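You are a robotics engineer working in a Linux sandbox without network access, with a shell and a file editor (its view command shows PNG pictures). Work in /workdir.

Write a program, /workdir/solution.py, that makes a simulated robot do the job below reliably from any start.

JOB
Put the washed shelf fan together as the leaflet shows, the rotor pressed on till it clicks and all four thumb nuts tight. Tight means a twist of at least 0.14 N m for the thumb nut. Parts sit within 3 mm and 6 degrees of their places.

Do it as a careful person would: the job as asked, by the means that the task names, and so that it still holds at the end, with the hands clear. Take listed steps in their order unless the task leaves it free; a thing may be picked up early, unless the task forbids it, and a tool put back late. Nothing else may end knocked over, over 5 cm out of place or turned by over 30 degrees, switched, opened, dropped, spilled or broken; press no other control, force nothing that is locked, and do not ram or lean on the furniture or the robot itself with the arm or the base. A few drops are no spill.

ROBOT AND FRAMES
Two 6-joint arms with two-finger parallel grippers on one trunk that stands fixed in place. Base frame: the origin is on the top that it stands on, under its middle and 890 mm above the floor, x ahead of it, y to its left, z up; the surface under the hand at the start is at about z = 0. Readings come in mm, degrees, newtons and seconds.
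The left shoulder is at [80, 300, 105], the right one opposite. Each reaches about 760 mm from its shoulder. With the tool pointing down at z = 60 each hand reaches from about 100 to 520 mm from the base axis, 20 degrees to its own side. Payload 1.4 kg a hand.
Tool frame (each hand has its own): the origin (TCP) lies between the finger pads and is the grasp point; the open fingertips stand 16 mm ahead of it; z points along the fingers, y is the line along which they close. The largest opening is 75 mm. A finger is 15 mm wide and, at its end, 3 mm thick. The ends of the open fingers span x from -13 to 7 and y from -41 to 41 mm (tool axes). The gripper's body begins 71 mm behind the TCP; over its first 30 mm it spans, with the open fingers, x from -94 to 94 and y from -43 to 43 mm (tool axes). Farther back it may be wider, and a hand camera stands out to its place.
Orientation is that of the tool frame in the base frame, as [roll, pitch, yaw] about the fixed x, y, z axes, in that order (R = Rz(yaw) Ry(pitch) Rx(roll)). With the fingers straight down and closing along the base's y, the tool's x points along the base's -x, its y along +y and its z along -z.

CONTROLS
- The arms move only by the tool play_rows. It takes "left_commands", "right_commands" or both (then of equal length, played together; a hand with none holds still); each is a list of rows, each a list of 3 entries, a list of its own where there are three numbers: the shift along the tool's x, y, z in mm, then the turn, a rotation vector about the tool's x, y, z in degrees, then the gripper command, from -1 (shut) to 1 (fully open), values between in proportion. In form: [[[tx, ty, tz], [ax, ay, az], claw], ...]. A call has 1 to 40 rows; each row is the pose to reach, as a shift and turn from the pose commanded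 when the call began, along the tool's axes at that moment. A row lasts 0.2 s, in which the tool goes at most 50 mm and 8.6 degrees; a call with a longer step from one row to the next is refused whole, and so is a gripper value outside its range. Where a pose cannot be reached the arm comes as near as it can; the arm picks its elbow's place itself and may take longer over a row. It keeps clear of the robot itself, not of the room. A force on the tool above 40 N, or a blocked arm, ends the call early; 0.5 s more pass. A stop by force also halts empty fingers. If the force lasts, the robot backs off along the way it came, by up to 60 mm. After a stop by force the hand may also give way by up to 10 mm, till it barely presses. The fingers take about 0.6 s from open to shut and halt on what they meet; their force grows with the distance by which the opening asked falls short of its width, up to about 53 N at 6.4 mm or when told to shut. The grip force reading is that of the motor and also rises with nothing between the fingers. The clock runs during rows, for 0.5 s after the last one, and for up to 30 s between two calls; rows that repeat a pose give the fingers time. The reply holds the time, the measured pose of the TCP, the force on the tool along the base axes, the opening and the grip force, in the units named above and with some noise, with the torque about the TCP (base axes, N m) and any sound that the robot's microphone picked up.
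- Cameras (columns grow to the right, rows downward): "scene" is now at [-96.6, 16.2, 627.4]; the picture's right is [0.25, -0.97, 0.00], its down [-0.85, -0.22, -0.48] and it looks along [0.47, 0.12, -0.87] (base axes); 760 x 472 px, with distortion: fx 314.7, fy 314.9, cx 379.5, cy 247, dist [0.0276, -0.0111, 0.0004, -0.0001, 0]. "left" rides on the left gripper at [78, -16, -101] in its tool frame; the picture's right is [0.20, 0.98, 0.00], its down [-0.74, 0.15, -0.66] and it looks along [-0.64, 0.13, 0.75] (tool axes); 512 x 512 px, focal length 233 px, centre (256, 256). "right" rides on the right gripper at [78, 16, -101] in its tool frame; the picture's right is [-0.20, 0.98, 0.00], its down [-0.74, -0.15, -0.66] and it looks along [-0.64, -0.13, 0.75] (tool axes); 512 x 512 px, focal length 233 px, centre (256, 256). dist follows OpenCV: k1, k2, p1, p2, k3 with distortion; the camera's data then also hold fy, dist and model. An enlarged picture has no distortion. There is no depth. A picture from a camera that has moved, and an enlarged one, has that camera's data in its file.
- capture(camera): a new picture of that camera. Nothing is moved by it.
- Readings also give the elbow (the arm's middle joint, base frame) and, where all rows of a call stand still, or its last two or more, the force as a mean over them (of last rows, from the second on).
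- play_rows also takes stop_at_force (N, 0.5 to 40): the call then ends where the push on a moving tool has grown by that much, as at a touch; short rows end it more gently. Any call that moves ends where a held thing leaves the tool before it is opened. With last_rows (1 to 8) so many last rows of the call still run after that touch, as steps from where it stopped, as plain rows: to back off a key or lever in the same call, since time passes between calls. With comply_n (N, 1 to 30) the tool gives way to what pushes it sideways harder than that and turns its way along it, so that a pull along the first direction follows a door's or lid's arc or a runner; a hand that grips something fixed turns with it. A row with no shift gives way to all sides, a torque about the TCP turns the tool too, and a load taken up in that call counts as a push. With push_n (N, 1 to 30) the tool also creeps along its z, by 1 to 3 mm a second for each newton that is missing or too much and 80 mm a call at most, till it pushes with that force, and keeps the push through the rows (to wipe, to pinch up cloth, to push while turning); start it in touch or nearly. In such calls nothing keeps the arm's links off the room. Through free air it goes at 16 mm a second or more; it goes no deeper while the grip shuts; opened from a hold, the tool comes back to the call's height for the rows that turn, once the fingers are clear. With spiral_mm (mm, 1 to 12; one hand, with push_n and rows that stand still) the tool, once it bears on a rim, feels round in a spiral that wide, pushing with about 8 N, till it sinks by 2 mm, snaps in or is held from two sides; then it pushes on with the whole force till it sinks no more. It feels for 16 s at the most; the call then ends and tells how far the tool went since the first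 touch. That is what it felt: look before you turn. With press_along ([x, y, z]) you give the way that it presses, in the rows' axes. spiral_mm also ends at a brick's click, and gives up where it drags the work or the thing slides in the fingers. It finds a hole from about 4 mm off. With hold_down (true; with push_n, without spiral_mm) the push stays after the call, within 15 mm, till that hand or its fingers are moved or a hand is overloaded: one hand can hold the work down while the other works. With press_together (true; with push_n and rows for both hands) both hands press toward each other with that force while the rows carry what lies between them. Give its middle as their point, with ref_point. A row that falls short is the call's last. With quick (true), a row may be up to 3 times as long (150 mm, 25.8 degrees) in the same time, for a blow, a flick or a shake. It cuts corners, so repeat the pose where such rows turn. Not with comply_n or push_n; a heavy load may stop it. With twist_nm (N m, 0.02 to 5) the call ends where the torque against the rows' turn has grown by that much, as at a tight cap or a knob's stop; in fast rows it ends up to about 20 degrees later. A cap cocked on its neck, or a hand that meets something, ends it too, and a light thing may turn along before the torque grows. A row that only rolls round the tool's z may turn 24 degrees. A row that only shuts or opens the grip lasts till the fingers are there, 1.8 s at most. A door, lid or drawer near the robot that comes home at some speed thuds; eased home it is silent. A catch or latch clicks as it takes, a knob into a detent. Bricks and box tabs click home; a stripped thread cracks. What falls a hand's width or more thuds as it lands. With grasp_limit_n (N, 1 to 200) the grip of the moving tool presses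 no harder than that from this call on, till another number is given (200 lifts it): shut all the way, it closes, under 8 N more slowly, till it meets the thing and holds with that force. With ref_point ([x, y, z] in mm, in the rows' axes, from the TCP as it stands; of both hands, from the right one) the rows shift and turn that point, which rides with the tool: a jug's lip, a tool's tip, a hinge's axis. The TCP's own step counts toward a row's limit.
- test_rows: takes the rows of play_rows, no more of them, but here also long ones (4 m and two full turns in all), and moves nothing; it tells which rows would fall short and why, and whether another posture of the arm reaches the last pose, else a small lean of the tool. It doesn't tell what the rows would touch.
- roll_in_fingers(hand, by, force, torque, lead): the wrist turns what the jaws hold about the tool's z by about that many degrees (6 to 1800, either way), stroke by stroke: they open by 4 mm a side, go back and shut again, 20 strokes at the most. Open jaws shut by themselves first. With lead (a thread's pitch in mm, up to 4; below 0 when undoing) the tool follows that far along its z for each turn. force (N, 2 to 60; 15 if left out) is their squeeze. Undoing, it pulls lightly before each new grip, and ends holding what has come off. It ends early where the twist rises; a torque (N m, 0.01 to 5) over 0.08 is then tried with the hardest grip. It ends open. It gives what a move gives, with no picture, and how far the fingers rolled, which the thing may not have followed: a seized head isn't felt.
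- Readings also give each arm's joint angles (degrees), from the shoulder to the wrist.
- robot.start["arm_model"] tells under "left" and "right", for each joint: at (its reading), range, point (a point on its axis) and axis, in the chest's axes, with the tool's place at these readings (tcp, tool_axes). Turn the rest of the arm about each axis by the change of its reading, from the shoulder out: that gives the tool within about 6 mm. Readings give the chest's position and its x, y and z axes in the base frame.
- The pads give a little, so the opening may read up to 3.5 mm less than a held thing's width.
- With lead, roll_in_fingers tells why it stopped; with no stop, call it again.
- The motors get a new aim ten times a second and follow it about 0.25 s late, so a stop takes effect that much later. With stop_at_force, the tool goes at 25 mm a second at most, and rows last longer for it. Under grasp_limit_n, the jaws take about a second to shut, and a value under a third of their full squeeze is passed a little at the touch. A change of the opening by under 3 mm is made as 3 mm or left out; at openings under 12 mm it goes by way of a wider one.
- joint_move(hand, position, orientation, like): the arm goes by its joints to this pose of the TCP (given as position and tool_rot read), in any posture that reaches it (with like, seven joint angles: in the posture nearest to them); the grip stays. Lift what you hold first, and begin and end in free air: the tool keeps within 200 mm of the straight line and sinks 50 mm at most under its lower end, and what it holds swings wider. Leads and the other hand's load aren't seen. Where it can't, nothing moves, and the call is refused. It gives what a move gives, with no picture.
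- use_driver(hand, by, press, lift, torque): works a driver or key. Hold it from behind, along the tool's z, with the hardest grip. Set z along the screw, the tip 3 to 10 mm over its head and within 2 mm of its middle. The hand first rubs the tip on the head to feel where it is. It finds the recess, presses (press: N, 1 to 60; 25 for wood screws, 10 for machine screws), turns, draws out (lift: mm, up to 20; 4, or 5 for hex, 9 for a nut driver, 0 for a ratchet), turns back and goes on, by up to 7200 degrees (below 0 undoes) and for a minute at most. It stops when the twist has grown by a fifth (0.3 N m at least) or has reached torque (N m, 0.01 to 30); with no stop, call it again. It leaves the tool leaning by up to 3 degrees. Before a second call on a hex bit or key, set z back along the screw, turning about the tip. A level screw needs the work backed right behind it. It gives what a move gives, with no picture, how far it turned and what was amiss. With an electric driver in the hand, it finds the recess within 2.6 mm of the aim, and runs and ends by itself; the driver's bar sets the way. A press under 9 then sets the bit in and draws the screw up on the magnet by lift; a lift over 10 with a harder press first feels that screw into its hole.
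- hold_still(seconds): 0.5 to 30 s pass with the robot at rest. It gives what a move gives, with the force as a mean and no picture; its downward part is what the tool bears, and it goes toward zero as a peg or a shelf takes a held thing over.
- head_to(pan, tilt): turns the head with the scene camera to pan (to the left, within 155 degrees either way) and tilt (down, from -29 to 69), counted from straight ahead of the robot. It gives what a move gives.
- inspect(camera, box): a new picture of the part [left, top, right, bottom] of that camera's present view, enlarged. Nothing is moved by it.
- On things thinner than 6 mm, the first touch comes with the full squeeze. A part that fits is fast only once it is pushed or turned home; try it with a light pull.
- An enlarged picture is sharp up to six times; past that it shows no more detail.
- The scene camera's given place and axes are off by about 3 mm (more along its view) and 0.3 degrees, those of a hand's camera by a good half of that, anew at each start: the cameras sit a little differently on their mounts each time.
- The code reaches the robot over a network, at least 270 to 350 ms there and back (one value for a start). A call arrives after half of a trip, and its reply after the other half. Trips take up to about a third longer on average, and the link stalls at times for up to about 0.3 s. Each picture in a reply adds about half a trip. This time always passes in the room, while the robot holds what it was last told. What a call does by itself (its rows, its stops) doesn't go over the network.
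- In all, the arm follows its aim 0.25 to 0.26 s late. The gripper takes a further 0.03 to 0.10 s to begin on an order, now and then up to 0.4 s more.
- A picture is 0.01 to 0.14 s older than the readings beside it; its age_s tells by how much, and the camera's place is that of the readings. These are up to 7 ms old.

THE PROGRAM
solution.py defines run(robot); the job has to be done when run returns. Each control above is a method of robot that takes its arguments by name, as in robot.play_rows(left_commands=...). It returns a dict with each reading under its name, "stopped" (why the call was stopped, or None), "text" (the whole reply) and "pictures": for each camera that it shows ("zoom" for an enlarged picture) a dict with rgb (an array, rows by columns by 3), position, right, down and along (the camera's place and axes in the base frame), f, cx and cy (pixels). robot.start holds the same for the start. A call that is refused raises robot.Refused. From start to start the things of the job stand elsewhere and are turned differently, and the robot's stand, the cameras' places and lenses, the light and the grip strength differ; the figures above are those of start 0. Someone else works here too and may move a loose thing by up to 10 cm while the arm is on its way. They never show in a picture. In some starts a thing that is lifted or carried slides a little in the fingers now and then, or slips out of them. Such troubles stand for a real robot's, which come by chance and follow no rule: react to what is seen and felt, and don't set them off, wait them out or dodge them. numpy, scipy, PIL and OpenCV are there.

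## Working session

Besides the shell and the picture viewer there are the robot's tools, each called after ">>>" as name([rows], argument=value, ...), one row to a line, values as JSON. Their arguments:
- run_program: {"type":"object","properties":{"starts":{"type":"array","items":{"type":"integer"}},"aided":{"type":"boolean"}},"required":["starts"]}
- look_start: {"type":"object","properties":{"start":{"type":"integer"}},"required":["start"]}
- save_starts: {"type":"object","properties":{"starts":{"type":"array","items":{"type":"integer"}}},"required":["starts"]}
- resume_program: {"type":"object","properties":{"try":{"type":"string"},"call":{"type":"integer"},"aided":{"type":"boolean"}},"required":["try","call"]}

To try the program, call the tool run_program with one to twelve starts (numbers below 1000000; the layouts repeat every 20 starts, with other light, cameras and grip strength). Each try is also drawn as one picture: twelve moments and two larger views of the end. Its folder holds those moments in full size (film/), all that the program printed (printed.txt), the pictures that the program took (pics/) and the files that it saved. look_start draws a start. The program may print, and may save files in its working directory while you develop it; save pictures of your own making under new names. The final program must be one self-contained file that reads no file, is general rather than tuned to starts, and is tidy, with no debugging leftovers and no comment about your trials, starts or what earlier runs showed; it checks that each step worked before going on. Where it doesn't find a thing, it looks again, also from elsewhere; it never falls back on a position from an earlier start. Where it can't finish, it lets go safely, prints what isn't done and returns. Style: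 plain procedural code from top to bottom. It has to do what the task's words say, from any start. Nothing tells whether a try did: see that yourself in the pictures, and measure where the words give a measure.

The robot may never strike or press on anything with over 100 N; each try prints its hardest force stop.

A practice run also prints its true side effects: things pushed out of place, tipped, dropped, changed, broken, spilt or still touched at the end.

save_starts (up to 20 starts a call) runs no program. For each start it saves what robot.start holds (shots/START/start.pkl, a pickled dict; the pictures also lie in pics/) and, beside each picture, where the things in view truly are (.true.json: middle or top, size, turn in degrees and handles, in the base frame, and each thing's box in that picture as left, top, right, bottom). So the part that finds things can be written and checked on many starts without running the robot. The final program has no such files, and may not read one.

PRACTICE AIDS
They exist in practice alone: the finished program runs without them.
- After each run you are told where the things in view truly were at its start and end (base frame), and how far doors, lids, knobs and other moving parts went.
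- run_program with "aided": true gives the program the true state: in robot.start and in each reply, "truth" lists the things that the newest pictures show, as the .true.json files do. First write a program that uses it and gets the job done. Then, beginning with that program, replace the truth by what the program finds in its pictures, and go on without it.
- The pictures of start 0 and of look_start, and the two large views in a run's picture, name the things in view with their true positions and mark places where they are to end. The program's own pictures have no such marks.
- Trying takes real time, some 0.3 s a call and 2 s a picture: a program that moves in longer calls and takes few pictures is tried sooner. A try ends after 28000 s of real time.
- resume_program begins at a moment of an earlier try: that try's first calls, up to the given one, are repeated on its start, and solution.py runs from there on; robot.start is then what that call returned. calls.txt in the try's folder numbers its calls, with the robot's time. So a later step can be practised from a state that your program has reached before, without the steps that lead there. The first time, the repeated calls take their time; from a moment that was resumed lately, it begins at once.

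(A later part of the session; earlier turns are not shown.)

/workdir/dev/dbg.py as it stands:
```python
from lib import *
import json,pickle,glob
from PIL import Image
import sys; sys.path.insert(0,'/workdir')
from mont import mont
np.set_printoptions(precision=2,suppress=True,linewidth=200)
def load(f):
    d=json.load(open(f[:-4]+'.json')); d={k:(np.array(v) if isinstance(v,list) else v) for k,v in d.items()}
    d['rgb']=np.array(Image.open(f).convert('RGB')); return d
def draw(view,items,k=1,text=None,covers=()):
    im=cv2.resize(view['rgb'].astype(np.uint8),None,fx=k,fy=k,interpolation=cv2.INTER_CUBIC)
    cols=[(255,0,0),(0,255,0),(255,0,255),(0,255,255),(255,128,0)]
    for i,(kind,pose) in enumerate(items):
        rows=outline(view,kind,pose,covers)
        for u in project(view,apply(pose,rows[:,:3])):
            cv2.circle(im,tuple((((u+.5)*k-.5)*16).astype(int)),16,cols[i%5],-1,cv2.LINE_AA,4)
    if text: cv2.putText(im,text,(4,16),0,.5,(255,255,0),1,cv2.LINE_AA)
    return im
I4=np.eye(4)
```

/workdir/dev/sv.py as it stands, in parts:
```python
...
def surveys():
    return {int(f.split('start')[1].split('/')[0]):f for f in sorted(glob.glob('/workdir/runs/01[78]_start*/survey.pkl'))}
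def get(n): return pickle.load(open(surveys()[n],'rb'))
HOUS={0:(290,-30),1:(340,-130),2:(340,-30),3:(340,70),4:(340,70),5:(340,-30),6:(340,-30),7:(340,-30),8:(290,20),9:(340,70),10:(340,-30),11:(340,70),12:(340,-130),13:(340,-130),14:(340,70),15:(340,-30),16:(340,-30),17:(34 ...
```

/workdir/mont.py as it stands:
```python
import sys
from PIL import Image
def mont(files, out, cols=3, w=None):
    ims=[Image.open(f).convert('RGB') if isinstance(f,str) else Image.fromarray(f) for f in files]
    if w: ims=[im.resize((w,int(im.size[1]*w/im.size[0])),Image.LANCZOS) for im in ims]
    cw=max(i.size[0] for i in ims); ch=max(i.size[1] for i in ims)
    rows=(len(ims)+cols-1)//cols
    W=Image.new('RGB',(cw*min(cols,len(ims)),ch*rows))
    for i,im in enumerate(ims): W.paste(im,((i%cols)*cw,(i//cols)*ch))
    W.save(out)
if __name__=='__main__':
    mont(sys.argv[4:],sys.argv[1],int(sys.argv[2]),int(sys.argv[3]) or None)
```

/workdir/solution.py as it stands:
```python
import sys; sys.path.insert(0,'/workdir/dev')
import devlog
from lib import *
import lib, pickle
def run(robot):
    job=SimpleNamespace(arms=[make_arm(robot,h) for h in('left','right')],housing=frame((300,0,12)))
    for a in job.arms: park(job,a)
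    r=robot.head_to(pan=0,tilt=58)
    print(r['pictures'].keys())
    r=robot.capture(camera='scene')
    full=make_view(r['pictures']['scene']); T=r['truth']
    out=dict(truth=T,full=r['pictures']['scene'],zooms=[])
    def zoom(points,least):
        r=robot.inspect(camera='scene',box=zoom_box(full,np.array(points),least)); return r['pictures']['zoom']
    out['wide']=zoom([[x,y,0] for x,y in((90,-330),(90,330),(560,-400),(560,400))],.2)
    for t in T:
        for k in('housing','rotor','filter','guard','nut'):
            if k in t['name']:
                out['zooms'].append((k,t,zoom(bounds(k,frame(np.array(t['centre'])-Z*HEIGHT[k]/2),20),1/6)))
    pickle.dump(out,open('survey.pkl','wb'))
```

```bash
cd /workdir; cat dev/p7_hand.py dev/p8_survey.py
```

```text
# ---------------------------------------------------------------- taking and fitting a part


def see_part(job, arm, part, radius):
    """Measure a lying part's pose with the hand's camera."""
    view = look(arm, bounds(part.kind, part.pose, radius))
    covers = own_covers(arm) + [(housing_solid, job.housing)]
    slack = (8, 8, 4, 2, 2, 1) if part.kind == "nut" else (10, 10, 6, 4, 4, 5)
    pose, share = locate(view, [(part.kind, HERE)], [part.pose], radius, GRAIN[part.kind], covers, slack)
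    if share > 0.45:
        part.pose = pose
    return share > 0.45


def take(job, arm, part, grasp):
    """Pick the part up by this grasp. False if it wasn't there or didn't come along."""
    arm.claw = OPENING[part.kind] / 37.5 - 1
    travel(job, arm, shifted(part.pose @ grasp, Z * 40))
    if not see_part(job, arm, part, 18):
        return False
    settle(arm, shifted(part.pose @ grasp, Z * 16), 1.5, 2)
    if not see_part(job, arm, part, 6):
        return False
    settle(arm, part.pose @ grasp, 0.8)
    if not see_part(job, arm, part, 4):
        return False
    print("grasp error", untwist(inv(part.pose @ grasp) @ tool(arm)))
    grip(arm, 0)
    print("width", arm.width)
    part.in_hand = inv(tool(arm)) @ part.pose
    arm.held = part
    job.loose.remove(part)
    move(arm, shifted(tool(arm), Z * 25), 6)
    view = look(arm, bounds(part.kind, tool(arm) @ part.in_hand, 6))
    ok = see_held(arm, view, 5)
    print("held", ok, arm.width, untwist(part.in_hand @ grasp))
    return ok


def best_seat(job, arm, kind, spot, in_hand):
    """The pose on its seat in which a part that is held so is easiest to fit."""
    poses = fitting_poses(job, kind, spot, in_hand)
    costs = pose_costs(job, arm, poses, OPENING[kind], ENTRY[kind] - SEAT[kind] + 4, housing=False)
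    return poses[costs.argmin()] @ in_hand


def sight_seat(job, arm, kind, spot, grasp):
    """Sight the housing with the empty hand, posed as it will be with the part that then hides it."""
    goal = shifted(best_seat(job, arm, kind, spot, inv(grasp)), Z * (ENTRY[kind] - SEAT[kind] + 6)) @ grasp
    travel(job, arm, goal)
    for radius in (10, 4):
        print("sight", anchor(job, arm, look(arm, bounds("housing", job.housing)), radius), arm.bias)
        if np.linalg.norm(tool(arm)[:3, 3] - goal[:3, 3]) < 6:
            break
        move(arm, goal)


def line_up(job, arm, spot):
    """Hold the part right above its seat. Returns the part's pose when seated."""
    part = arm.held
    kind = part.kind
    rise = ENTRY[kind] - SEAT[kind]
    seat = best_seat(job, arm, kind, spot, part.in_hand)
    travel(job, arm, shifted(seat, Z * (rise + (18 if kind == "nut" else 8))) @ inv(part.in_hand))
    view = look(arm, np.vstack([bounds("housing", job.housing), bounds(kind, tool(arm) @ part.in_hand)]))
    held = see_held(arm, view, 4)
    if kind == "nut":
        found = anchor(job, arm, view, 6, [(HIDES[kind], tool(arm) @ part.in_hand)])
        view = look(arm, np.vstack([bounds("nut", seat, 8), bounds(kind, tool(arm) @ part.in_hand, 4)]))
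        held = see_held(arm, view, 4)
    print("line up", held, untwist(inv(seat) @ tool(arm) @ part.in_hand), arm.bias, arm.q)
    return seat


GATES = dict(rotor=(34, 22), filter=(64,), guard=(64,), nut=(64,))


def lower(job, arm, seat):
    """Let the held part down through the narrow places on its way, lifting it again where it catches."""
    part = arm.held
    base = seat[2, 3] - job.housing[2, 3]
    at = lambda height: shifted(seat, Z * (height - base)) @ inv(part.in_hand)
    height = lambda: (tool(arm) @ part.in_hand)[2, 3] - job.housing[2, 3]
    for gate in GATES[part.kind]:
        for attempt in range(4):
            settle(arm, at(gate + 2), 0.8, 6)
            for depth in (5, 10):
                move(arm, at(gate - depth), 3.5, free=False)
                print("   lower", gate, depth, untwist(inv(seat) @ tool(arm) @ part.in_hand), height(), arm.force)
                if height() < gate - 3:
                    break
            if height() < gate - 3:
                break
        else:
            return False
    return True
# ---------------------------------------------------------------- finding the things

BOARD = np.array([160, 260])
YAWS = dict(rotor=range(0, 52, 4), filter=range(0, 90, 5), guard=range(0, 90, 2))
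NUT_MIDDLE = Z * 8


def past_board(job, point):
    """How far a point lies beyond the board's edge (below 0: inside), and the way out there."""
    local = apply(inv(job.housing), point)[:2]
    over = np.abs(local) - BOARD
    out = np.maximum(over, 0) if over.max() > 0 else np.eye(2)[over.argmax()]
    return over.max(), job.housing[:3, :3] @ unit(np.r_[out * np.sign(local), 0])


def ground(job, point):
    return job.housing[2, 3] - 12 * (past_board(job, point)[0] > 2)


def on_leaflet(job, view, point):
    """Whether the sight line to this point meets the leaflet, whose drawings look like the parts."""
    eye, end = apply(inv(job.housing), [view["pose"][:3, 3], point])
    before, behind = leaflet_depth(eye), leaflet_depth(end)
    return behind > 0 and abs((eye + (end - eye) * before / (before - behind))[1] - job.leaflet_y) < 215


def find_leaflet(job, view):
    """Measure where along the board's far edge the leaflet stands, by its printed lines."""
    places, up = np.arange(-520, 520), np.arange(15, 75)[:, None]
    points = np.stack(np.broadcast_arrays(160 + 0.59 * up, places, 0.81 * up - 12), -1)
    pixels = project(view, apply(job.housing, points)).astype(np.float32)
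    grey = cv2.remap(view["rgb"].mean(-1), pixels[..., 0], pixels[..., 1], cv2.INTER_LINEAR, borderMode=cv2.BORDER_REPLICATE)
    lines = cv2.morphologyEx(grey, cv2.MORPH_BLACKHAT, np.ones((7, 7))) > 0.2 * grey + 12
    printed = np.minimum(lines.sum(0), 1.0) - 0.4
    job.leaflet_y = places[np.convolve(printed, np.ones(405), "same").argmax()]


def nut_pose(middle, axis):
    turn = turn_onto(Z, axis) if axis[2] > -0.99 else rot(X * 180)
    return frame(middle - turn @ NUT_MIDDLE, turn)


def resting_nuts(view, point, floor):
    """The ways in which a nut that shows at this point can lie: upright, upside down, on its side."""
    def lying(axis, height):
        return nut_pose(on_level(view, project(view, point), floor + height), axis)
    return [[lying(Z, 8)], [lying(-Z, 7)], [lying(polar(1, a), 10) for a in range(0, 360, 20)]]


def measure_nut(view, point, floor, radius, covers, slack):
    fits = [locate(view, [("nut", HERE)], guesses, radius, GRAIN["nut"], covers, slack)
            for guesses in resting_nuts(view, point, floor)]
    print("     nut shares", [round(f[1], 2) for f in fits])  #dbg
    return max(fits, key=lambda item: item[1])


def brass_spots(job, view):
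    """Where brass of about a nut's size shows in a picture, the largest spot first."""
    red, green, blue = np.moveaxis(cv2.GaussianBlur(view["rgb"], (0, 0), 0.7), -1, 0)
    yellow = (green - blue) / (red + 25)
    brass = (yellow > max(0.12, np.percentile(yellow, 90)) + 0.08) & (red > 0.95 * green)
    brass = cv2.morphologyEx(brass.astype(np.uint8), cv2.MORPH_CLOSE, np.ones((7, 7)))
    _, _, stats, centres = cv2.connectedComponentsWithStats(brass)
    spots = []
    for (_, _, width, height, area), pixel in zip(stats[1:], centres[1:]):
        point = on_level(view, pixel, job.housing[2, 3] + 8)
        size = (np.linalg.norm(point - view["pose"][:3, 3]) / view["f"]) ** 2 * area
        if 30 < size < 1500 and past_board(job, point)[0] < 220 and not on_leaflet(job, view, point):
            spots.append((size, point))
    return [point for _, point in sorted(spots, key=lambda item: -item[0])[:9]]


def missing(job, kind):
    count = sum(part.kind == kind for part in job.loose) + sum(k == kind for k, _ in job.done)
    return (4 if kind == "nut" else 1) - count


def find_nuts(job, view, close_up):
    for point in brass_spots(job, view):
        known = [part.pose for part in job.loose if part.kind == "nut"] + [job.housing @ p for k, p in job.done if k == "nut"]
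        pixel = project(view, point)
        apart = [np.linalg.norm(on_level(view, pixel, middle[2]) - middle) for middle in (apply(p, NUT_MIDDLE) for p in known)]
        if missing(job, "nut") == 0 or min(apart, default=99) < 16:
            continue
        floor = ground(job, point)
        on_top = apply(inv(job.housing), on_level(view, pixel, job.housing[2, 3] + 61))
        if np.abs(on_top[:2]).max() < 60:
            if missing(job, "guard") or any(part.kind == "guard" for part in job.loose):
                continue
            floor = job.housing[2, 3] + 53
        near = close_up(bounds("nut", frame(point), 20))
        pose, share = measure_nut(near, point, floor, 10, built_covers(job), (8, 8, 8, 3, 3, 3))
        if share > 0.6:
            pose = shifted(pose, on_level(near, project(near, apply(pose, NUT_MIDDLE)), floor + 8) - apply(pose, NUT_MIDDLE))
            job.loose.append(SimpleNamespace(kind="nut", pose=pose))


def likely_places(view, targets, middle, yaws):
    """The places, best first, where the outlines show anywhere around middle."""
    grid = sorted(((x, y) for x in range(-220, 221, 110) for y in range(-330, 331, 110)), key=np.linalg.norm)
    guesses = [frame(middle + [x, y, 0], rot(Z * yaw)) for x, y in grid for yaw in yaws]
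    places = []
    for pose in search(view, targets, guesses, 60, 2.5, keep=200):
        if all(np.linalg.norm(pose[:3, 3] - other) > 40 for other in places):
            places.append(pose[:3, 3])
    return places


def resting_poses(job, view, kind, point):
    """The ways in which a large part that shows at this point can lie: flat, or over the board's edge."""
    over, out = past_board(job, point)
    board, pixel = job.housing[2, 3], project(view, point)
    ways = [(board, 0)] * int(over < 12) + [(board - 3, 12)] * int(-15 < over < 85) + [(board - 12, 0)] * int(over > 40)
    return [[frame(on_level(view, pixel, z), rot(np.cross(Z, out) * tilt) @ rot(Z * yaw)) for yaw in YAWS[kind]]
            for z, tilt in ways]


def find_part(job, view, close_up, kind):
    others = [part.pose[:3, 3] for part in job.loose if part.kind != "nut"] + [job.housing[:3, 3]]
    places = [point for point in likely_places(view, [(kind, HERE)], job.housing[:3, 3], YAWS[kind][::len(YAWS[kind]) // 6])
              if min(np.linalg.norm(point - others, axis=1)) > 85 and not on_leaflet(job, view, point)]
    for point in places[:3]:
        near = close_up(bounds(kind, frame(point), 20))
        fits = [locate(near, [(kind, HERE)], guesses, 18, GRAIN[kind], built_covers(job), (10, 10, 2, 4, 4, 10))
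                for guesses in resting_poses(job, near, kind, point)]
        print("     ", kind, "shares", [round(f[1], 2) for f in fits])  #dbg
        pose, share = max(fits, key=lambda item: item[1])
        if share > 0.5:
            job.loose.append(SimpleNamespace(kind=kind, pose=pose))
            return


def find_housing(job, view, close_up):
    targets = [("housing", HERE), ("nest", HERE)]
    for point in likely_places(view, targets, np.array([330, 0, 12]), (-12, 0, 12))[:2]:
        near = close_up(bounds("housing", frame(point), 10))
        guesses = [frame(point, rot(Z * yaw)) for yaw in range(-18, 19, 6)]
        pose, share = locate(near, targets, guesses, 18, slack=(10, 10, 0.01, 0.01, 0.01, 10))
        if share > 0.5:
            job.housing = fit(near, targets[:1], pose, (1.5, 1, 0.7), (1.5, 1.5, 0.01, 0.01, 0.01, 1))[0]
            return
```

```bash
cd /workdir; cat runs/014_start0/solution.py; echo ------------; cat runs/016_start0/solution.py; echo; echo -----; cat dev/devlog.py
```

```text
import sys; sys.path.insert(0,'/workdir/dev')
import devlog
from lib import *
import lib, pickle
def where(job,a,seat,tag):
    print(tag,untwist(inv(seat)@tool(a)@a.held.in_hand),a.force,a.width)
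def still(a,n,**k):
    r=play(a,[a.q+a.lag]*n,**k); a.lag=np.zeros(6); return r
def run(robot):
    robot=devlog.Spy(robot)
    job=SimpleNamespace(arms=[make_arm(robot,h) for h in('left','right')],built=[('housing',HERE)],leaflet_y=-70,loose=[],covers=[])
    L,R=job.arms
    T=robot.start['truth']
    for t in T:
        c=np.array(t['centre'])
        if 'housing' in t['name']: job.housing=frame(c*[1,1,0]+Z*12)
        for k in('rotor','filter','guard','nut'):
            if k in t['name']: job.loose.append(SimpleNamespace(kind=k,pose=frame(c*[1,1,0]+Z*12,rot(Z*(t['yaw']+22.3*(k=='rotor'))))))
    for a in job.arms:
        find_mount(a,a.first_view)
    for a in job.arms:
        toward=job.housing[:3,3]-a.points[0]
        travel(job,a,frame(job.housing[:3,3]+Z*125-unit(toward*[1,1,0])*10,down(heading(toward),15)))
        print('anchor',anchor(job,a,look(a,bounds('housing',job.housing,20)),30),a.bias)
    for kind in ('rotor','filter','guard','nut'):
        part=[p for p in job.loose if p.kind==kind][0]
        spot=studs()[1] if kind=='nut' else np.zeros(3)
        plans=[plan_direct(job,a,part,spot,(0,10,20,30,40)) for a in job.arms]
        print(kind,[p[0] for p in plans]); i=int(np.argmin([p[0] for p in plans])); a=job.arms[i]
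        sight_seat(job,a,kind,spot,plans[i][1])
        if not take(job,a,part,plans[i][1]): return
        seat=line_up(job,a,spot)
        job.seat=seat
        devlog.ckpt(job,robot,kind)
        ok=lower(job,a,seat); print('lower',ok)
        if not ok and kind!='nut': return
        for z in dict(rotor=(6,0,-8,-16,-22,-28,-34,-40),filter=(8,-3),guard=(-3,),nut=(5,))[kind]:
            r=move(a,shifted(seat,Z*z)@inv(part.in_hand),4,free=False)
            where(job,a,seat,z)
            if 'snap' in r['text'] or r['stopped']: break
        move(a,tool(a),free=False)
        where(job,a,seat,'end')
        if kind=='nut':
            devlog.ckpt(job,robot,'on')
            for k in range(2):
                r=robot.roll_in_fingers(hand=a.hand,by=360,lead=0.8,torque=0.2); take_reading(a,r); a.lag=np.zeros(6); print(r['text'])
                where(job,a,seat,'roll')
                view=look(a,bounds('nut',seat,25))
        grip(a,OPENING[kind]); a.held=None
        move(a,shifted(tool(a),Z*40))
        view=look(a,bounds('housing',job.housing)); print(anchor(job,a,view,4,[(HIDES[kind],seat)]),a.bias)
        p,s=lib.locate(view,[(kind,HERE)],[seat],5,GRAIN[kind],own_covers(a)+[(housing_solid,job.housing)])
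        print('seated',untwist(inv(job.housing)@p))
        if kind=='rotor': job.covers.append((rotor_sweep,p))
        else: job.built.append((kind,inv(job.housing)@p))
    park(job,a)
------------
import sys; sys.path.insert(0,'/workdir/dev')
import devlog
from lib import *
import lib, pickle
def run(robot):
    robot=devlog.Spy(robot)
    job=devlog.restore('014','on',robot)
    a=job.arms[0]; part=a.held
    stud=apply(job.housing,studs()[1])
    az=heading(stud-a.points[0])
    def yaw(): return heading(tool(a)[:3,1])-90-az
    def rep(tag,r):
        T=tool(a); print(tag,r['clock'],'pinch',apply(T,PINCH)-stud,'yaw',round(yaw(),1),'F',a.force,'T',r['left_wrist_torque'],'w',a.width,r['left_gripper_force'],'lag6 %.2f'%a.lag[5])
    def pose(yaw,h): return frame(stud+Z*h)@top_grasp('nut',az+yaw,0)
    def arc(y0,y1,h,step=7.5):
        ys=np.linspace(y0,y1,int(abs(y1-y0)/step)+2)[1:]
        q,ok=solve(a,[pose(y,h) for y in ys]); assert ok.all() and joint_room(a,q).min()>0,(joint_room(a,q).min(0))
        return list(q)
    def truth():
        r=robot.inspect(camera='left',box=[156,156,356,356])
        print('   truth',[(t['centre'],t['yaw'],t['tilt']) for t in r['truth'] if 'nut' in t['name'] and t['centre'][2]>50])
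        return r
    h=57.5
    for k in range(15):
        r=follow(a,arc(yaw(),-100,h,20),free=False,opening=0,twist_nm=0.1,grasp_limit_n=20,quick=True); rep('turn',r)
        stopped=r['stopped']
        h=max(51.5,h-.45)
        end=stopped and k>8 or k==14
        r=follow(a,arc(yaw(),40 if end else 100,h,20),opening=34,quick=True); rep('back',r)
        if k%3==0 or stopped or k>9: truth()
        if end: break
    devlog.ckpt(job,robot,'seated')
    for force in (20,30,40,200):
        r=grip(a,0,grasp_limit_n=force); rep('shut %d'%force,r)
        y=yaw()
        for d in (2,4,6,9,12,16,22,30,45):
            r=follow(a,arc(y-d+1,y-d,h),free=False); rep('  by %d'%d,r)
        truth()
        r=follow(a,arc(yaw(),40,h,20),opening=34,quick=True); rep('back',r)
        truth()

-----
"""wraps lib.locate / robot calls to keep overlays and a compact log"""
import lib, numpy as np, os, cv2, pickle, time
from dbg import draw
from PIL import Image
np.set_printoptions(precision=2,suppress=True,linewidth=200)
N=[0]; _locate=lib.locate
def locate(view,targets,guesses,radius,grain=1.5,covers=(),*a,**k):
    pose,share=_locate(view,targets,guesses,radius,grain,covers,*a,**k)
    N[0]+=1; os.makedirs('fits',exist_ok=True)
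    name='+'.join(sorted({t[0] for t in targets}))
    d=lib.untwist(lib.inv(guesses[0])@pose)
    Image.fromarray(draw(view,[(t,pose@p) for t,p in targets],text=f'{N[0]} {name} {share:.2f}',covers=covers)).save(f'fits/{N[0]:03d}_{name}.jpg',quality=88)
    print(f'   fit {N[0]} {name} {share:.2f}',d)
    return pose,share
lib.locate=locate
class Spy:
    def __init__(s,r): s.r=r; s.start=r.start; s.Refused=r.Refused; s.n=0
    def __getattr__(s,name):
        f=getattr(s.r,name)
        def g(**k):
            out=f(**k); s.n+=1
            known=('stops so far','stopped in row','clock','left_','right_','chest','head pan','left joints allow','right joints allow')
            extra=[l for l in out['text'].split('\n') if not l.startswith(known) and 'times; it has' not in l and l!='taken']
            if extra or out['stopped']: print(f'   [{s.n} {name} t={out.get("clock")}]',out['stopped'],extra)
            return out
        return g

def ckpt(job,robot,name):
    os.makedirs('/workdir/ckpt',exist_ok=True)
    cp=pickle
    for a in job.arms: a.robot=None
    rb=getattr(job,'robot',None); job.robot=None
    open(f'ck_{name}.pkl','wb').write(cp.dumps(job)); 
    for a in job.arms: a.robot=robot
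    job.robot=rb
    print('CKPT',name,'call',robot.n)
def restore(run,name,robot):
    import glob
    job=pickle.load(open(glob.glob(f'/workdir/runs/{run}*/ck_{name}.pkl')[0],'rb'))
    for a in job.arms: a.robot=robot
    job.robot=robot
    return job
```

```bash
cd /workdir/dev; cat sv.py; cat t11.py; cat dbg.py; ls ../shots | head -50; ls ../runs
```

```text
from dbg import *
def surveys():
    return {int(f.split('start')[1].split('/')[0]):f for f in sorted(glob.glob('/workdir/runs/01[78]_start*/survey.pkl'))}
def get(n): return pickle.load(open(surveys()[n],'rb'))
HOUS={0:(290,-30),1:(340,-130),2:(340,-30),3:(340,70),4:(340,70),5:(340,-30),6:(340,-30),7:(340,-30),8:(290,20),9:(340,70),10:(340,-30),11:(340,70),12:(340,-130),13:(340,-130),14:(340,70),15:(340,-30),16:(340,-30),17:(340,-30),18:(340,-130),19:(340,-30)}
from sv import *
import time,lib,sys
for n in (list(map(int,sys.argv[1:])) or surveys()):
    s=get(n); v=make_view(s['wide']); h=HOUS[n%20]
    job=SimpleNamespace(housing=None,loose=[],done=[])
    def close_up(points):
        c=points.mean(0); best=min(s['zooms'],key=lambda z:np.linalg.norm(c-z[1]['centre'])+50*((z[0]=='nut')!=(np.ptp(points[:,0])<80)))
        if np.linalg.norm((c-best[1]['centre'])[:2])<25: return make_view(best[2])
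        print('      no zoom at',c); return v
    print(n); t0=time.time()
    find_housing(job,v,close_up)
    print('  housing',untwist(job.housing)-np.r_[h,12,0,0,0])
    find_leaflet(job,v); print('  leaflet',job.leaflet_y)
    for k in ('filter','rotor','guard'): find_part(job,v,close_up,k)
    find_nuts(job,v,close_up)
    off=job.housing[:3,3]-np.r_[h,12]
    for p in job.loose:
        c=apply(p.pose,Z*HEIGHT[p.kind]/2); t=min([t for t in s['truth'] if p.kind in t['name']],key=lambda t:np.linalg.norm(c-t['centre']))
        tilt=angle(p.pose[:3,2],Z)
        print('  ',p.kind,c-t['centre']-off,round(tilt),t['tilt'],'<<<<<<' if abs(tilt-t['tilt'])>6 or np.linalg.norm(c-t['centre']-off)>6 else '')
    print('  missing',[k for k in ('filter','rotor','guard','nut') if missing(job,k)],round(time.time()-t0,1))
from lib import *
import json,pickle,glob
from PIL import Image
import sys; sys.path.insert(0,'/workdir')
from mont import mont
np.set_printoptions(precision=2,suppress=True,linewidth=200)
def load(f):
    d=json.load(open(f[:-4]+'.json')); d={k:(np.array(v) if isinstance(v,list) else v) for k,v in d.items()}
    d['rgb']=np.array(Image.open(f).convert('RGB')); return d
def draw(view,items,k=1,text=None,covers=()):
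    im=cv2.resize(view['rgb'].astype(np.uint8),None,fx=k,fy=k,interpolation=cv2.INTER_CUBIC)
    cols=[(255,0,0),(0,255,0),(255,0,255),(0,255,255),(255,128,0)]
    for i,(kind,pose) in enumerate(items):
        rows=outline(view,kind,pose,covers)
        for u in project(view,apply(pose,rows[:,:3])):
            cv2.circle(im,tuple((((u+.5)*k-.5)*16).astype(int)),16,cols[i%5],-1,cv2.LINE_AA,4)
    if text: cv2.putText(im,text,(4,16),0,.5,(255,255,0),1,cv2.LINE_AA)
    return im
I4=np.eye(4)
0
1
10
11
12
13
14
15
16
17
18
19
2
3
4
5
6
7
8
9
002_start0
003_start0
004_start0
005_start2
006_start0
007_start0
008_start0
009_start0
010_start0
010_start3
011_start0
012_start0
013_start0
014_start0
015_start0
016_start0
017_start20
017_start21
017_start22
017_start23
017_start24
017_start25
017_start26
017_start27
017_start28
017_start29
017_start30
017_start31
018_start32
018_start33
018_start34
018_start35
018_start36
018_start37
018_start38
018_start39
```

View /workdir/start0/pics/000_scene.png

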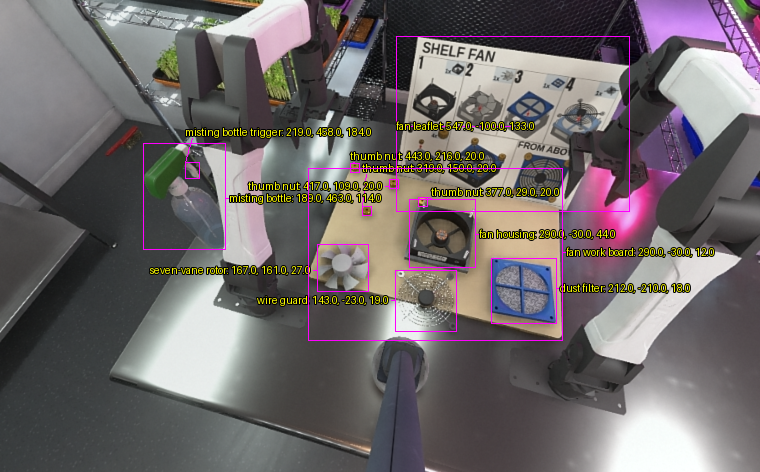

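```bash
cd /workdir/dev; cat > t20.py <<'E'
from sv import *
for n in surveys():
    s=get(n); h=HOUS[n%20]
    print(n%20,h,' '.join('%s(%d,%d,%d|%d)'%(t['name'].split()[-1][:3],*t['centre'],t['tilt']) for t in s['truth'] if any(k in t['name'] for k in('rotor','filter','guard','nut'))))
s=get(20); print(s.keys()); print(s['truth'][0])
import pickle
st=pickle.load(open('/workdir/shots/0/start.pkl','rb')); print(st['arm_model']['left']); print(st['arm_model']['right'])
E
python t20.py
```

```text
0 (290, -30) fil(212,-210,18|0) gua(143,-23,19|1) rot(167,161,27|0) nut(319,150,20|0) nut(443,216,20|0) nut(377,29,20|0) nut(417,109,20|0)
1 (340, -130) fil(219,-383,18|0) gua(422,-310,20|0) rot(325,138,25|14) nut(493,85,20|0) nut(196,-77,20|0) nut(164,9,10|90) nut(464,-36,20|0)
2 (340, -30) fil(224,-198,18|0) gua(422,-210,20|0) rot(294,224,27|0) nut(533,180,8|0) nut(206,69,20|0) nut(420,260,8|180) nut(397,160,20|0)
3 (340, 70) fil(174,-146,17|10) gua(415,-150,20|0) rot(184,78,27|0) nut(444,57,20|0) nut(194,198,20|0) nut(352,278,20|0) nut(292,303,20|0)
4 (340, 70) fil(194,-132,18|0) gua(422,-110,20|0) rot(171,186,25|14) nut(359,188,20|0) nut(203,70,20|0) nut(408,189,20|0) nut(457,119,20|0)
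5 (340, -30) fil(187,-233,18|0) gua(391,-260,20|0) rot(191,109,27|0) nut(450,174,20|0) nut(400,227,20|0) nut(241,-12,20|0) nut(450,1,20|0)
6 (340, -30) fil(246,-230,18|0) gua(416,-175,20|0) rot(191,165,27|0) nut(222,-49,20|0) nut(563,154,10|90) nut(254,49,20|0) nut(371,85,20|0)
7 (340, -30) fil(213,-200,18|0) gua(382,-244,20|0) rot(283,196,27|0) nut(194,157,20|0) nut(254,0,20|0) nut(472,-81,20|0) nut(429,150,20|0)
8 (290, 20) fil(128,-119,17|9) gua(372,-160,20|0) rot(154,67,27|0) nut(180,206,20|0) nut(396,237,20|0) nut(423,42,20|0) nut(264,218,20|0)
9 (340, 70) fil(204,-109,18|0) gua(383,-140,20|0) rot(204,141,27|0) nut(376,187,20|0) nut(457,9,20|0) nut(382,305,20|0) nut(297,263,20|0)
10 (340, -30) fil(244,-247,18|0) gua(422,-210,20|0) rot(173,134,26|16) nut(298,90,20|0) nut(478,227,20|0) nut(246,-66,20|0) nut(376,70,20|0)
11 (340, 70) fil(181,-125,18|0) gua(344,-124,20|0) rot(301,266,27|0) nut(148,0,8|180) nut(190,136,20|0) nut(247,171,20|0) nut(447,322,20|0)
12 (340, -130) fil(212,-380,18|0) gua(401,-363,20|0) rot(237,103,27|0) nut(539,102,8|180) nut(199,-10,20|0) nut(336,38,20|0) nut(201,-59,20|0)
13 (340, -130) fil(198,-160,18|0) gua(407,-385,19|1) rot(212,114,27|0) nut(181,-65,20|0) nut(231,-57,20|0) nut(451,-157,20|0) nut(363,-1,20|0)
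14 (340, 70) fil(220,-162,18|0) gua(422,-110,20|0) rot(203,207,27|0) nut(451,270,20|0) nut(414,160,20|0) nut(493,277,20|0) nut(384,295,20|0)
15 (340, -30) fil(228,-215,18|0) gua(408,-227,20|0) rot(227,206,27|0) nut(225,40,20|0) nut(237,-13,20|0) nut(365,221,20|0) nut(290,95,20|0)
16 (340, -30) fil(232,-185,18|0) gua(422,-210,20|0) rot(280,195,27|0) nut(249,21,20|0) nut(186,63,20|0) nut(245,-50,20|0) nut(518,187,10|90)
17 (340, -30) fil(235,-255,18|0) gua(422,-210,20|0) rot(299,133,27|0) nut(193,-90,20|0) nut(150,140,8|180) nut(196,57,20|0) nut(195,9,20|0)
18 (340, -130) fil(174,-89,17|10) gua(216,-331,20|0) rot(288,137,26|14) nut(486,119,20|0) nut(430,128,20|0) nut(306,-219,20|0) nut(458,-107,20|0)
19 (340, -30) fil(230,-209,18|0) gua(422,-210,20|0) rot(360,194,27|0) nut(426,74,20|0) nut(454,225,20|0) nut(250,51,20|0) nut(464,122,20|0)
dict_keys(['truth', 'full', 'zooms', 'wide'])
{'name': 'dust filter', 'centre': [212.0, -210.0, 18.0], 'size': [121.0, 121.0, 11.0], 'yaw': -86.0, 'tilt': 0, 'foot_top_z': [12.0, 23.0]}
{'at': [0.49, 25.29, 0.0, 76.11, 79.19, 89.71, 0.54], 'range': [[-148.0, 173.0], [-88.0, 118.0], [0.0, 0.0], [2.0, 175.0], [-88.0, 88.0], [2.0, 178.0], [-118.0, 118.0]], 'point': [[60.0, 300.0, -40.9], [80.0, 299.8, 0.0], [80.0, 299.8, 0.0], [192.8, 298.8, 238.7], [444.8, 296.7, 249.1], [483.5, 296.4, 174.7], [443.6, 296.5, 139.9]], 'axis': [[0.0, 0.0, -1.0], [0.0086, 1.0, 0.0], [0.0, 0.0, 0.0], [0.0086, 1.0, 0.0], [0.0086, 1.0, 0.0], [0.9999, -0.0086, -0.0103], [0.0104, 0.005, 0.9999]], 'slides': [False, False, False, False, False, False, False], 'tcp': [398.3, 295.8, 9.3], 'tool_axes': [[-0.9999, -0.0009, 0.0104], [-0.0009, 1.0, -0.005], [-0.0104, -0.005, -0.9999]]}
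{'at': [0.48, 26.27, 0.0, 73.43, 81.89, 89.69, 0.48], 'range': [[-148.0, 173.0], [-88.0, 118.0], [0.0, 0.0], [2.0, 175.0], [-88.0, 88.0], [2.0, 178.0], [-118.0, 118.0]], 'point': [[60.0, -300.0, -40.9], [80.0, -299.8, 0.0], [80.0, -299.8, 0.0], [196.8, -298.8, 236.8], [448.4, -296.7, 254.6], [485.9, -296.4, 179.6], [445.4, -296.6, 145.4]], 'axis': [[0.0, 0.0, 1.0], [-0.0084, 1.0, 0.0], [0.0, 0.0, 0.0], [-0.0084, 1.0, 0.0], [-0.0084, 1.0, 0.0], [-0.9996, -0.0084, 0.0278], [-0.0279, 0.0052, -0.9996]], 'slides': [False, False, False, False, False, False, False], 'tcp': [397.8, -295.9, 15.6], 'tool_axes': [[-0.9996, 0.0, 0.0279], [0.0002, 1.0, 0.0052], [-0.0279, 0.0052, -0.9996]]}
```

```bash
cd /workdir; grep -v "settle" runs/014_start0/printed.txt | cut -c1-190 | head -150; cat runs/018_start32/solution.py
```

```text
   fit 1 finger 1.00 [-2.65  2.   -0.23 -0.05  0.    0.03]
   fit 2 finger 0.89 [-1.46  1.27  1.35 -0.01  0.    0.01]
   fit 3 housing+nest 0.85 [ -3.19 -18.13   5.92  -3.68  -0.92  -2.28]
anchor True [-0.77  2.12 -2.1   3.46  1.72  1.16]
   fit 4 housing+nest 0.87 [ 1.49  3.16  1.39  1.08 -0.11 -0.23]
anchor True [ 0.36  0.47 -0.32  0.71  0.62 -0.  ]
rotor [np.float64(1.0067837616420712), np.float64(0.9125307730033771)]
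   fit 5 housing+nest 0.77 [-1.72  1.61  0.24 -0.1  -0.02  0.34]
sight True [-0.08  0.33 -0.06  0.48  0.54 -0.08]
   fit 6 rotor 0.93 [ 1.05 -0.59  3.4   0.36 -0.43 -0.68]
   fit 7 rotor 0.93 [ 0.01  1.   -0.06  0.01 -0.02  0.08]
   fit 8 rotor 0.91 [-0.07  0.3   0.39  0.06 -0.01  0.55]
grasp error [ 0.72 -1.1   1.55  0.14 -0.19  0.57]
width 40.5
   fit 9 rotor 0.85 [-0.19  0.1   0.04  0.03  0.01  0.2 ]
held True 40.5 [-0.8   0.01 -1.5   0.04  0.1  -0.6 ]
   fit 10 rotor 0.83 [-0.29  0.08  0.24  0.09  0.01  0.07]
line up True [ 1.1   0.33 42.91  0.48 -0.26  0.13] [-0.08  0.33 -0.06  0.48  0.54 -0.08] [49.12 17.63 89.38 61.87 89.78  4.8 ]
CKPT rotor call 23
   lower 34 5 [-0.82  0.69 24.81  0.03  0.1   0.02] 29.81057379178339 [ 0.1  1.1 -0.1]
   lower 22 5 [-0.98 -0.01 12.21  0.03  0.11  0.13] 17.21024565777296 [ 0.9  1.4 -0.6]
lower True
6 [-0.35  0.42  6.2   0.12  0.   -0.21] [-1.1 -0.3  1. ] 40.5
0 [-0.42  0.12  1.2   0.03  0.2  -0.18] [ 0.3 -0.5  2. ] 40.5
-8 [-0.12  0.47  0.7   0.13  0.1  -0.2 ] [1.7 2.  8.6] 40.5
-16 [ 0.43  0.37  0.1   0.12 -0.3  -0.21] [ 1.7  1.2 11.7] 40.5
-22 [ 0.97  0.42 -0.28  0.2  -1.3  -0.15] [-0.2  0.7 14. ] 40.5
-28 [ 1.17  0.27 -0.37  0.19 -1.8  -0.2 ] [-0.1 -0.9 18.1] 40.5
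-34 [ 1.34  0.5  -0.76  0.29 -2.2  -0.16] [-1.7 -3.2 19.1] 40.5
   [38 play_rows t=67.8] None ['heard: snap']
-40 [ 1.1   0.38 -2.25  0.28 -2.5  -0.16] [-1.9 -2.9 22.3] 40.5
end [ 1.06  0.35  0.16  0.28 -2.7  -0.12] [0.7 0.  0.4] 40.5
   fit 11 housing+nest 0.77 [-0.18  0.4   0.49  0.06  0.19 -0.03]
True [-0.01  0.09  0.39  0.06  0.73 -0.1 ]
   fit 12 rotor 0.85 [-0.01 -0.07  0.05 -0.08 -0.33 -0.02]
seated [ 0.04 -0.06  5.05  0.05 -0.35 44.98]
filter [np.float64(inf), np.float64(1.5805122613160831)]
   fit 13 housing+nest 0.80 [ 0.14 -0.56 -0.51 -0.    0.05  0.15]
sight True [0.1  0.06 0.33 0.05 0.8  0.19]
   fit 14 filter 0.98 [ 1.13 -0.71 -0.5  -0.16 -0.53 -0.02]
   fit 15 filter 0.97 [ 0.13 -0.1   0.08  0.05  0.01  0.04]
   fit 16 filter 0.98 [-0.63 -0.04 -0.05  0.04  0.02 -0.04]
grasp error [-0.11  0.09 -0.77  0.17 -0.14 -0.13]
width 2.9
   fit 17 filter 0.97 [ 0.02  0.06  0.07 -0.01 -0.06  0.27]
held True 2.9 [ 0.2  -0.03  1.1  -0.26  0.24 -0.01]
   fit 18 filter 0.84 [-0.06  0.02 -0.04  0.1   0.01  0.01]
line up True [-2.63  0.37 34.04  0.21  0.49  0.16] [0.1  0.06 0.33 0.05 0.8  0.19] [ 52.49  22.69  81.14  74.93  89.06 -37.91]
CKPT filter call 56
   lower 64 5 [ 0.92 -0.51 19.19 -0.21 -0.27  0.05] 57.185600426032465 [-0.6 -1.1  1. ]
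lower True
8 [ 1.14 -0.8   6.49 -0.2  -0.27 -0.21] [-1.1 -2.5 -0.7] 2.9
-3 [ 0.93 -0.18 -0.18 -0.   -0.17 -0.08] [-0.4  0.7  3.3] 2.9
end [ 1.05 -0.3   0.32 -0.   -0.17 -0.14] [0.8 0.8 0.8] 2.9
   fit 19 housing+nest 0.93 [-1.12 -0.91  3.2  -0.28  1.12  0.16]
True [ 0.55 -0.79  2.22 -1.86  1.52  0.93]
   fit 20 filter 0.91 [ 0.86  0.15 -2.44  1.21  0.15 -0.28]
seated [  0.15  -0.86  35.56   1.07  -0.83 -90.27]
guard [np.float64(0.3421615850122941), np.float64(0.3157926072263205)]
   fit 21 filter+housing+nest 0.70 [ 0.97  1.93 -1.46  0.53 -0.57 -0.62]
sight True [ 0.49 -0.5   1.55 -0.95  1.49  0.38]
   fit 22 guard 0.69 [ 0.27 -0.9  -0.97 -2.08 -0.25 -0.25]
   fit 23 guard 0.67 [-0.06  1.52 -0.19 -0.15 -0.03  0.11]
   fit 24 guard 0.65 [ 0.53  0.47  0.82  0.24 -0.25  0.05]
grasp error [ 0.78 -0.82  1.11  0.35  0.04 -0.09]
width 29.5
   fit 25 guard 0.67 [-0.31  0.4   0.54  0.56  0.08  0.09]
held True 29.5 [-0.42 -0.11 -0.56 -0.47  0.37  0.01]
   fit 26 guard 0.80 [-0.06  0.02 -0.12 -0.1  -0.02  0.  ]
line up True [-0.75  1.41 20.21  0.12  0.27 -0.1 ] [ 0.49 -0.5   1.55 -0.95  1.49  0.38] [49.63 18.17 86.49 65.29 87.26 -9.89]
CKPT guard call 79
   lower 64 5 [-0.26  0.39 10.53  0.03 -0.18 -0.  ] 59.531779803564575 [ 0.   1.3 -0.5]
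lower True
-3 [-0.45  0.41 -0.54  0.13 -0.01 -0.07] [-0.8 -0.6  2.6] 29.5
end [-0.34  0.39 -0.04  0.08 -0.09 -0.03] [1.9 2.5 0.4] 29.5
   fit 27 filter+housing+nest 0.58 [ 0.69  0.4  -0.66 -0.21 -0.56 -0.02]
True [ 0.09 -0.45  1.39 -0.73  0.91  0.16]
   fit 28 guard 0.73 [-0.66 -0.64 -0.62 -0.54 -0.43 -0.11]
seated [ 0.64 -0.66 48.38 -0.09 -0.76 89.89]
nut [np.float64(0.0008642410827217463), np.float64(1.5859636042974958)]
   fit 29 filter+guard+housing+nest 0.63 [-2.96 -2.15  1.46 -0.36  1.02 -0.38]
sight True [-0.55  1.67 -0.99  2.44  2.88  1.49]
   fit 30 nut 0.92 [-1.76 -7.41  3.35 -0.21  0.37 -0.  ]
   fit 31 nut 0.93 [ 0.37 -0.7   0.66  0.11  0.09 -0.  ]
   fit 32 nut 0.94 [ 0.42  0.73 -2.79 -0.52  0.29  0.  ]
grasp error [ 1.08  0.84 -2.96  0.47 -0.37  0.41]
width 18.7
   fit 33 nut 0.78 [-0.97  0.31 -0.12 -0.75 -0.05 -0.  ]
held True 18.7 [-1.48 -0.51  3.31 -0.41  1.18 -0.29]
   fit 34 nut 0.74 [ 0.08 -0.08  0.05 -0.25 -0.24 -0.  ]
   fit 35 filter+guard+housing+nest 0.59 [ 0.7  -0.05  0.78 -0.27 -0.15 -0.1 ]
   fit 36 nut 0.79 [ 0.11 -0.14  0.26  0.1  -0.07  0.  ]
line up True [ 1.81 -2.96 30.41 -0.77 -0.34 -0.09] [-0.46  2.05 -1.4   2.83  2.88  1.57] [58.11 18.89 83.06 74.01 86.82 -4.28]
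CKPT nut call 104
   lower 64 5 [-0.33 -0.33 14.49 -0.14  0.19  0.01] 65.48756369361806 [0.5 0.6 5.5]
   lower 64 10 [-0.01 -0.19 14.24  0.45  0.33  0.01] 65.23936595676889 [ 1.7 -0.9  9.9]
   lower 64 5 [ 0.97 -0.94  9.89 -0.24 -0.24  0.07] 60.88806783756178 [-0.1  0.4  1. ]
lower True
5 [ 1.11 -1.35  7.9  -0.24 -0.24  0.09] [-0.1 -0.7  1.8] 18.7
end [ 1.18 -1.58  8.12 -0.34 -0.26  0.14] [-1.6  1.1 -0.2] 18.7
CKPT on call 115
   [116 roll_in_fingers t=252.9] None ['fingers rolled: 127.0', 'strokes: 5']
clock: 252.9
left_position: [229.1, 5.4, 91.9]
left_tool_rot: [175.2, -0.1, -3.3]
left_ft_force: [0.1, 1.4, -0.4]
left_mean force: [-0.42, 1.14, -0.25]
left_wrist_torque: [0.07, 0.02, -0.01]
left_width: 75.0
left_gripper_force: 0.1
left_joint angles: [65.7, 6.6, 0.0, 105.3, 63.8, 87.9, -117.5]
left_elbow: [80.9, 254.0, 367.1]
right_position: [327.0, -302.9, 398.3]
right_tool_rot: [178.9, 56.1, 179.0]
right_ft_force: [0.1, 0.4, 0.0]
right_mean force: [0.24, 0.11, -0.16]
right_wrist_torque: [-0.01, -0.03, 0.03]
right_width: 47.5
right_gripper_force: 0.1
right_joint angles: [-1.5, -15.1, 0.0, 62.8, 76.2, 88.5, -0.3]
right_elbow: [10.9, -299.1, 360.1]
chest position: [0.2, -0.0, 104.9]
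chest axes: [[1.0, 0.0, 0.0], [0.0, 1.0, 0.0], [0.0, 0.0, 1.0]]
head pan, tilt: [14.3, 61.0]
fingers rolled: 127.0
strokes: 5
roll [   1.62    4.73    2.28   -1.58    2.58 -120.7 ] [ 0.1  1.4 -0.4] 75.0
   [118 roll_in_fingers t=316.9] None ['fingers rolled: 2.0', 'strokes: 2']
clock: 316.9
left_position: [229.3, 5.7, 87.1]
left_tool_rot: [174.9, -0.2, -3.2]
left_ft_force: [0.1, 1.4, 0.8]
left_mean force: [-0.15, 0.48, 0.26]
left_wrist_torque: [0.02, -0.01, -0.02]
left_width: 74.6
left_gripper_force: 0.1
left_joint angles: [65.6, 6.4, 0.0, 106.7, 62.3, 87.8, -117.5]
left_elbow: [79.8, 255.0, 367.1]
right_position: [326.9, -302.9, 398.3]
right_tool_rot: [178.9, 56.1, 179.0]
right_ft_force: [1.1, 0.2, -1.0]
right_mean force: [0.17, -0.07, 0.06]
right_wrist_torque: [0.04, -0.04, 0.02]
right_width: 47.5
right_gripper_force: 0.2
right_joint angles: [-1.6, -15.1, 0.0, 62.8, 76.2, 88.4, -0.3]
right_elbow: [10.9, -299.1, 360.1]
chest position: [0.2, -0.0, 104.9]
chest axes: [[1.0, 0.0, 0.0], [0.0, 1.0, 0.0], [0.0, 0.0, 1.0]]
head pan, tilt: [14.3, 61.0]
import sys; sys.path.insert(0,'/workdir/dev')
import devlog
from lib import *
import lib, pickle
def run(robot):
    job=SimpleNamespace(arms=[make_arm(robot,h) for h in('left','right')],housing=frame((300,0,12)))
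    for a in job.arms: park(job,a)
    r=robot.head_to(pan=0,tilt=58)
    print(r['pictures'].keys())
    r=robot.capture(camera='scene')
    full=make_view(r['pictures']['scene']); T=r['truth']
    out=dict(truth=T,full=r['pictures']['scene'],zooms=[])
    def zoom(points,least):
        r=robot.inspect(camera='scene',box=zoom_box(full,np.array(points),least)); return r['pictures']['zoom']
    out['wide']=zoom([[x,y,0] for x,y in((90,-330),(90,330),(560,-400),(560,400))],.2)
    for t in T:
        for k in('housing','rotor','filter','guard','nut'):
            if k in t['name']:
                out['zooms'].append((k,t,zoom(bounds(k,frame(np.array(t['centre'])-Z*HEIGHT[k]/2),20),1/6)))
    pickle.dump(out,open('survey.pkl','wb'))
```

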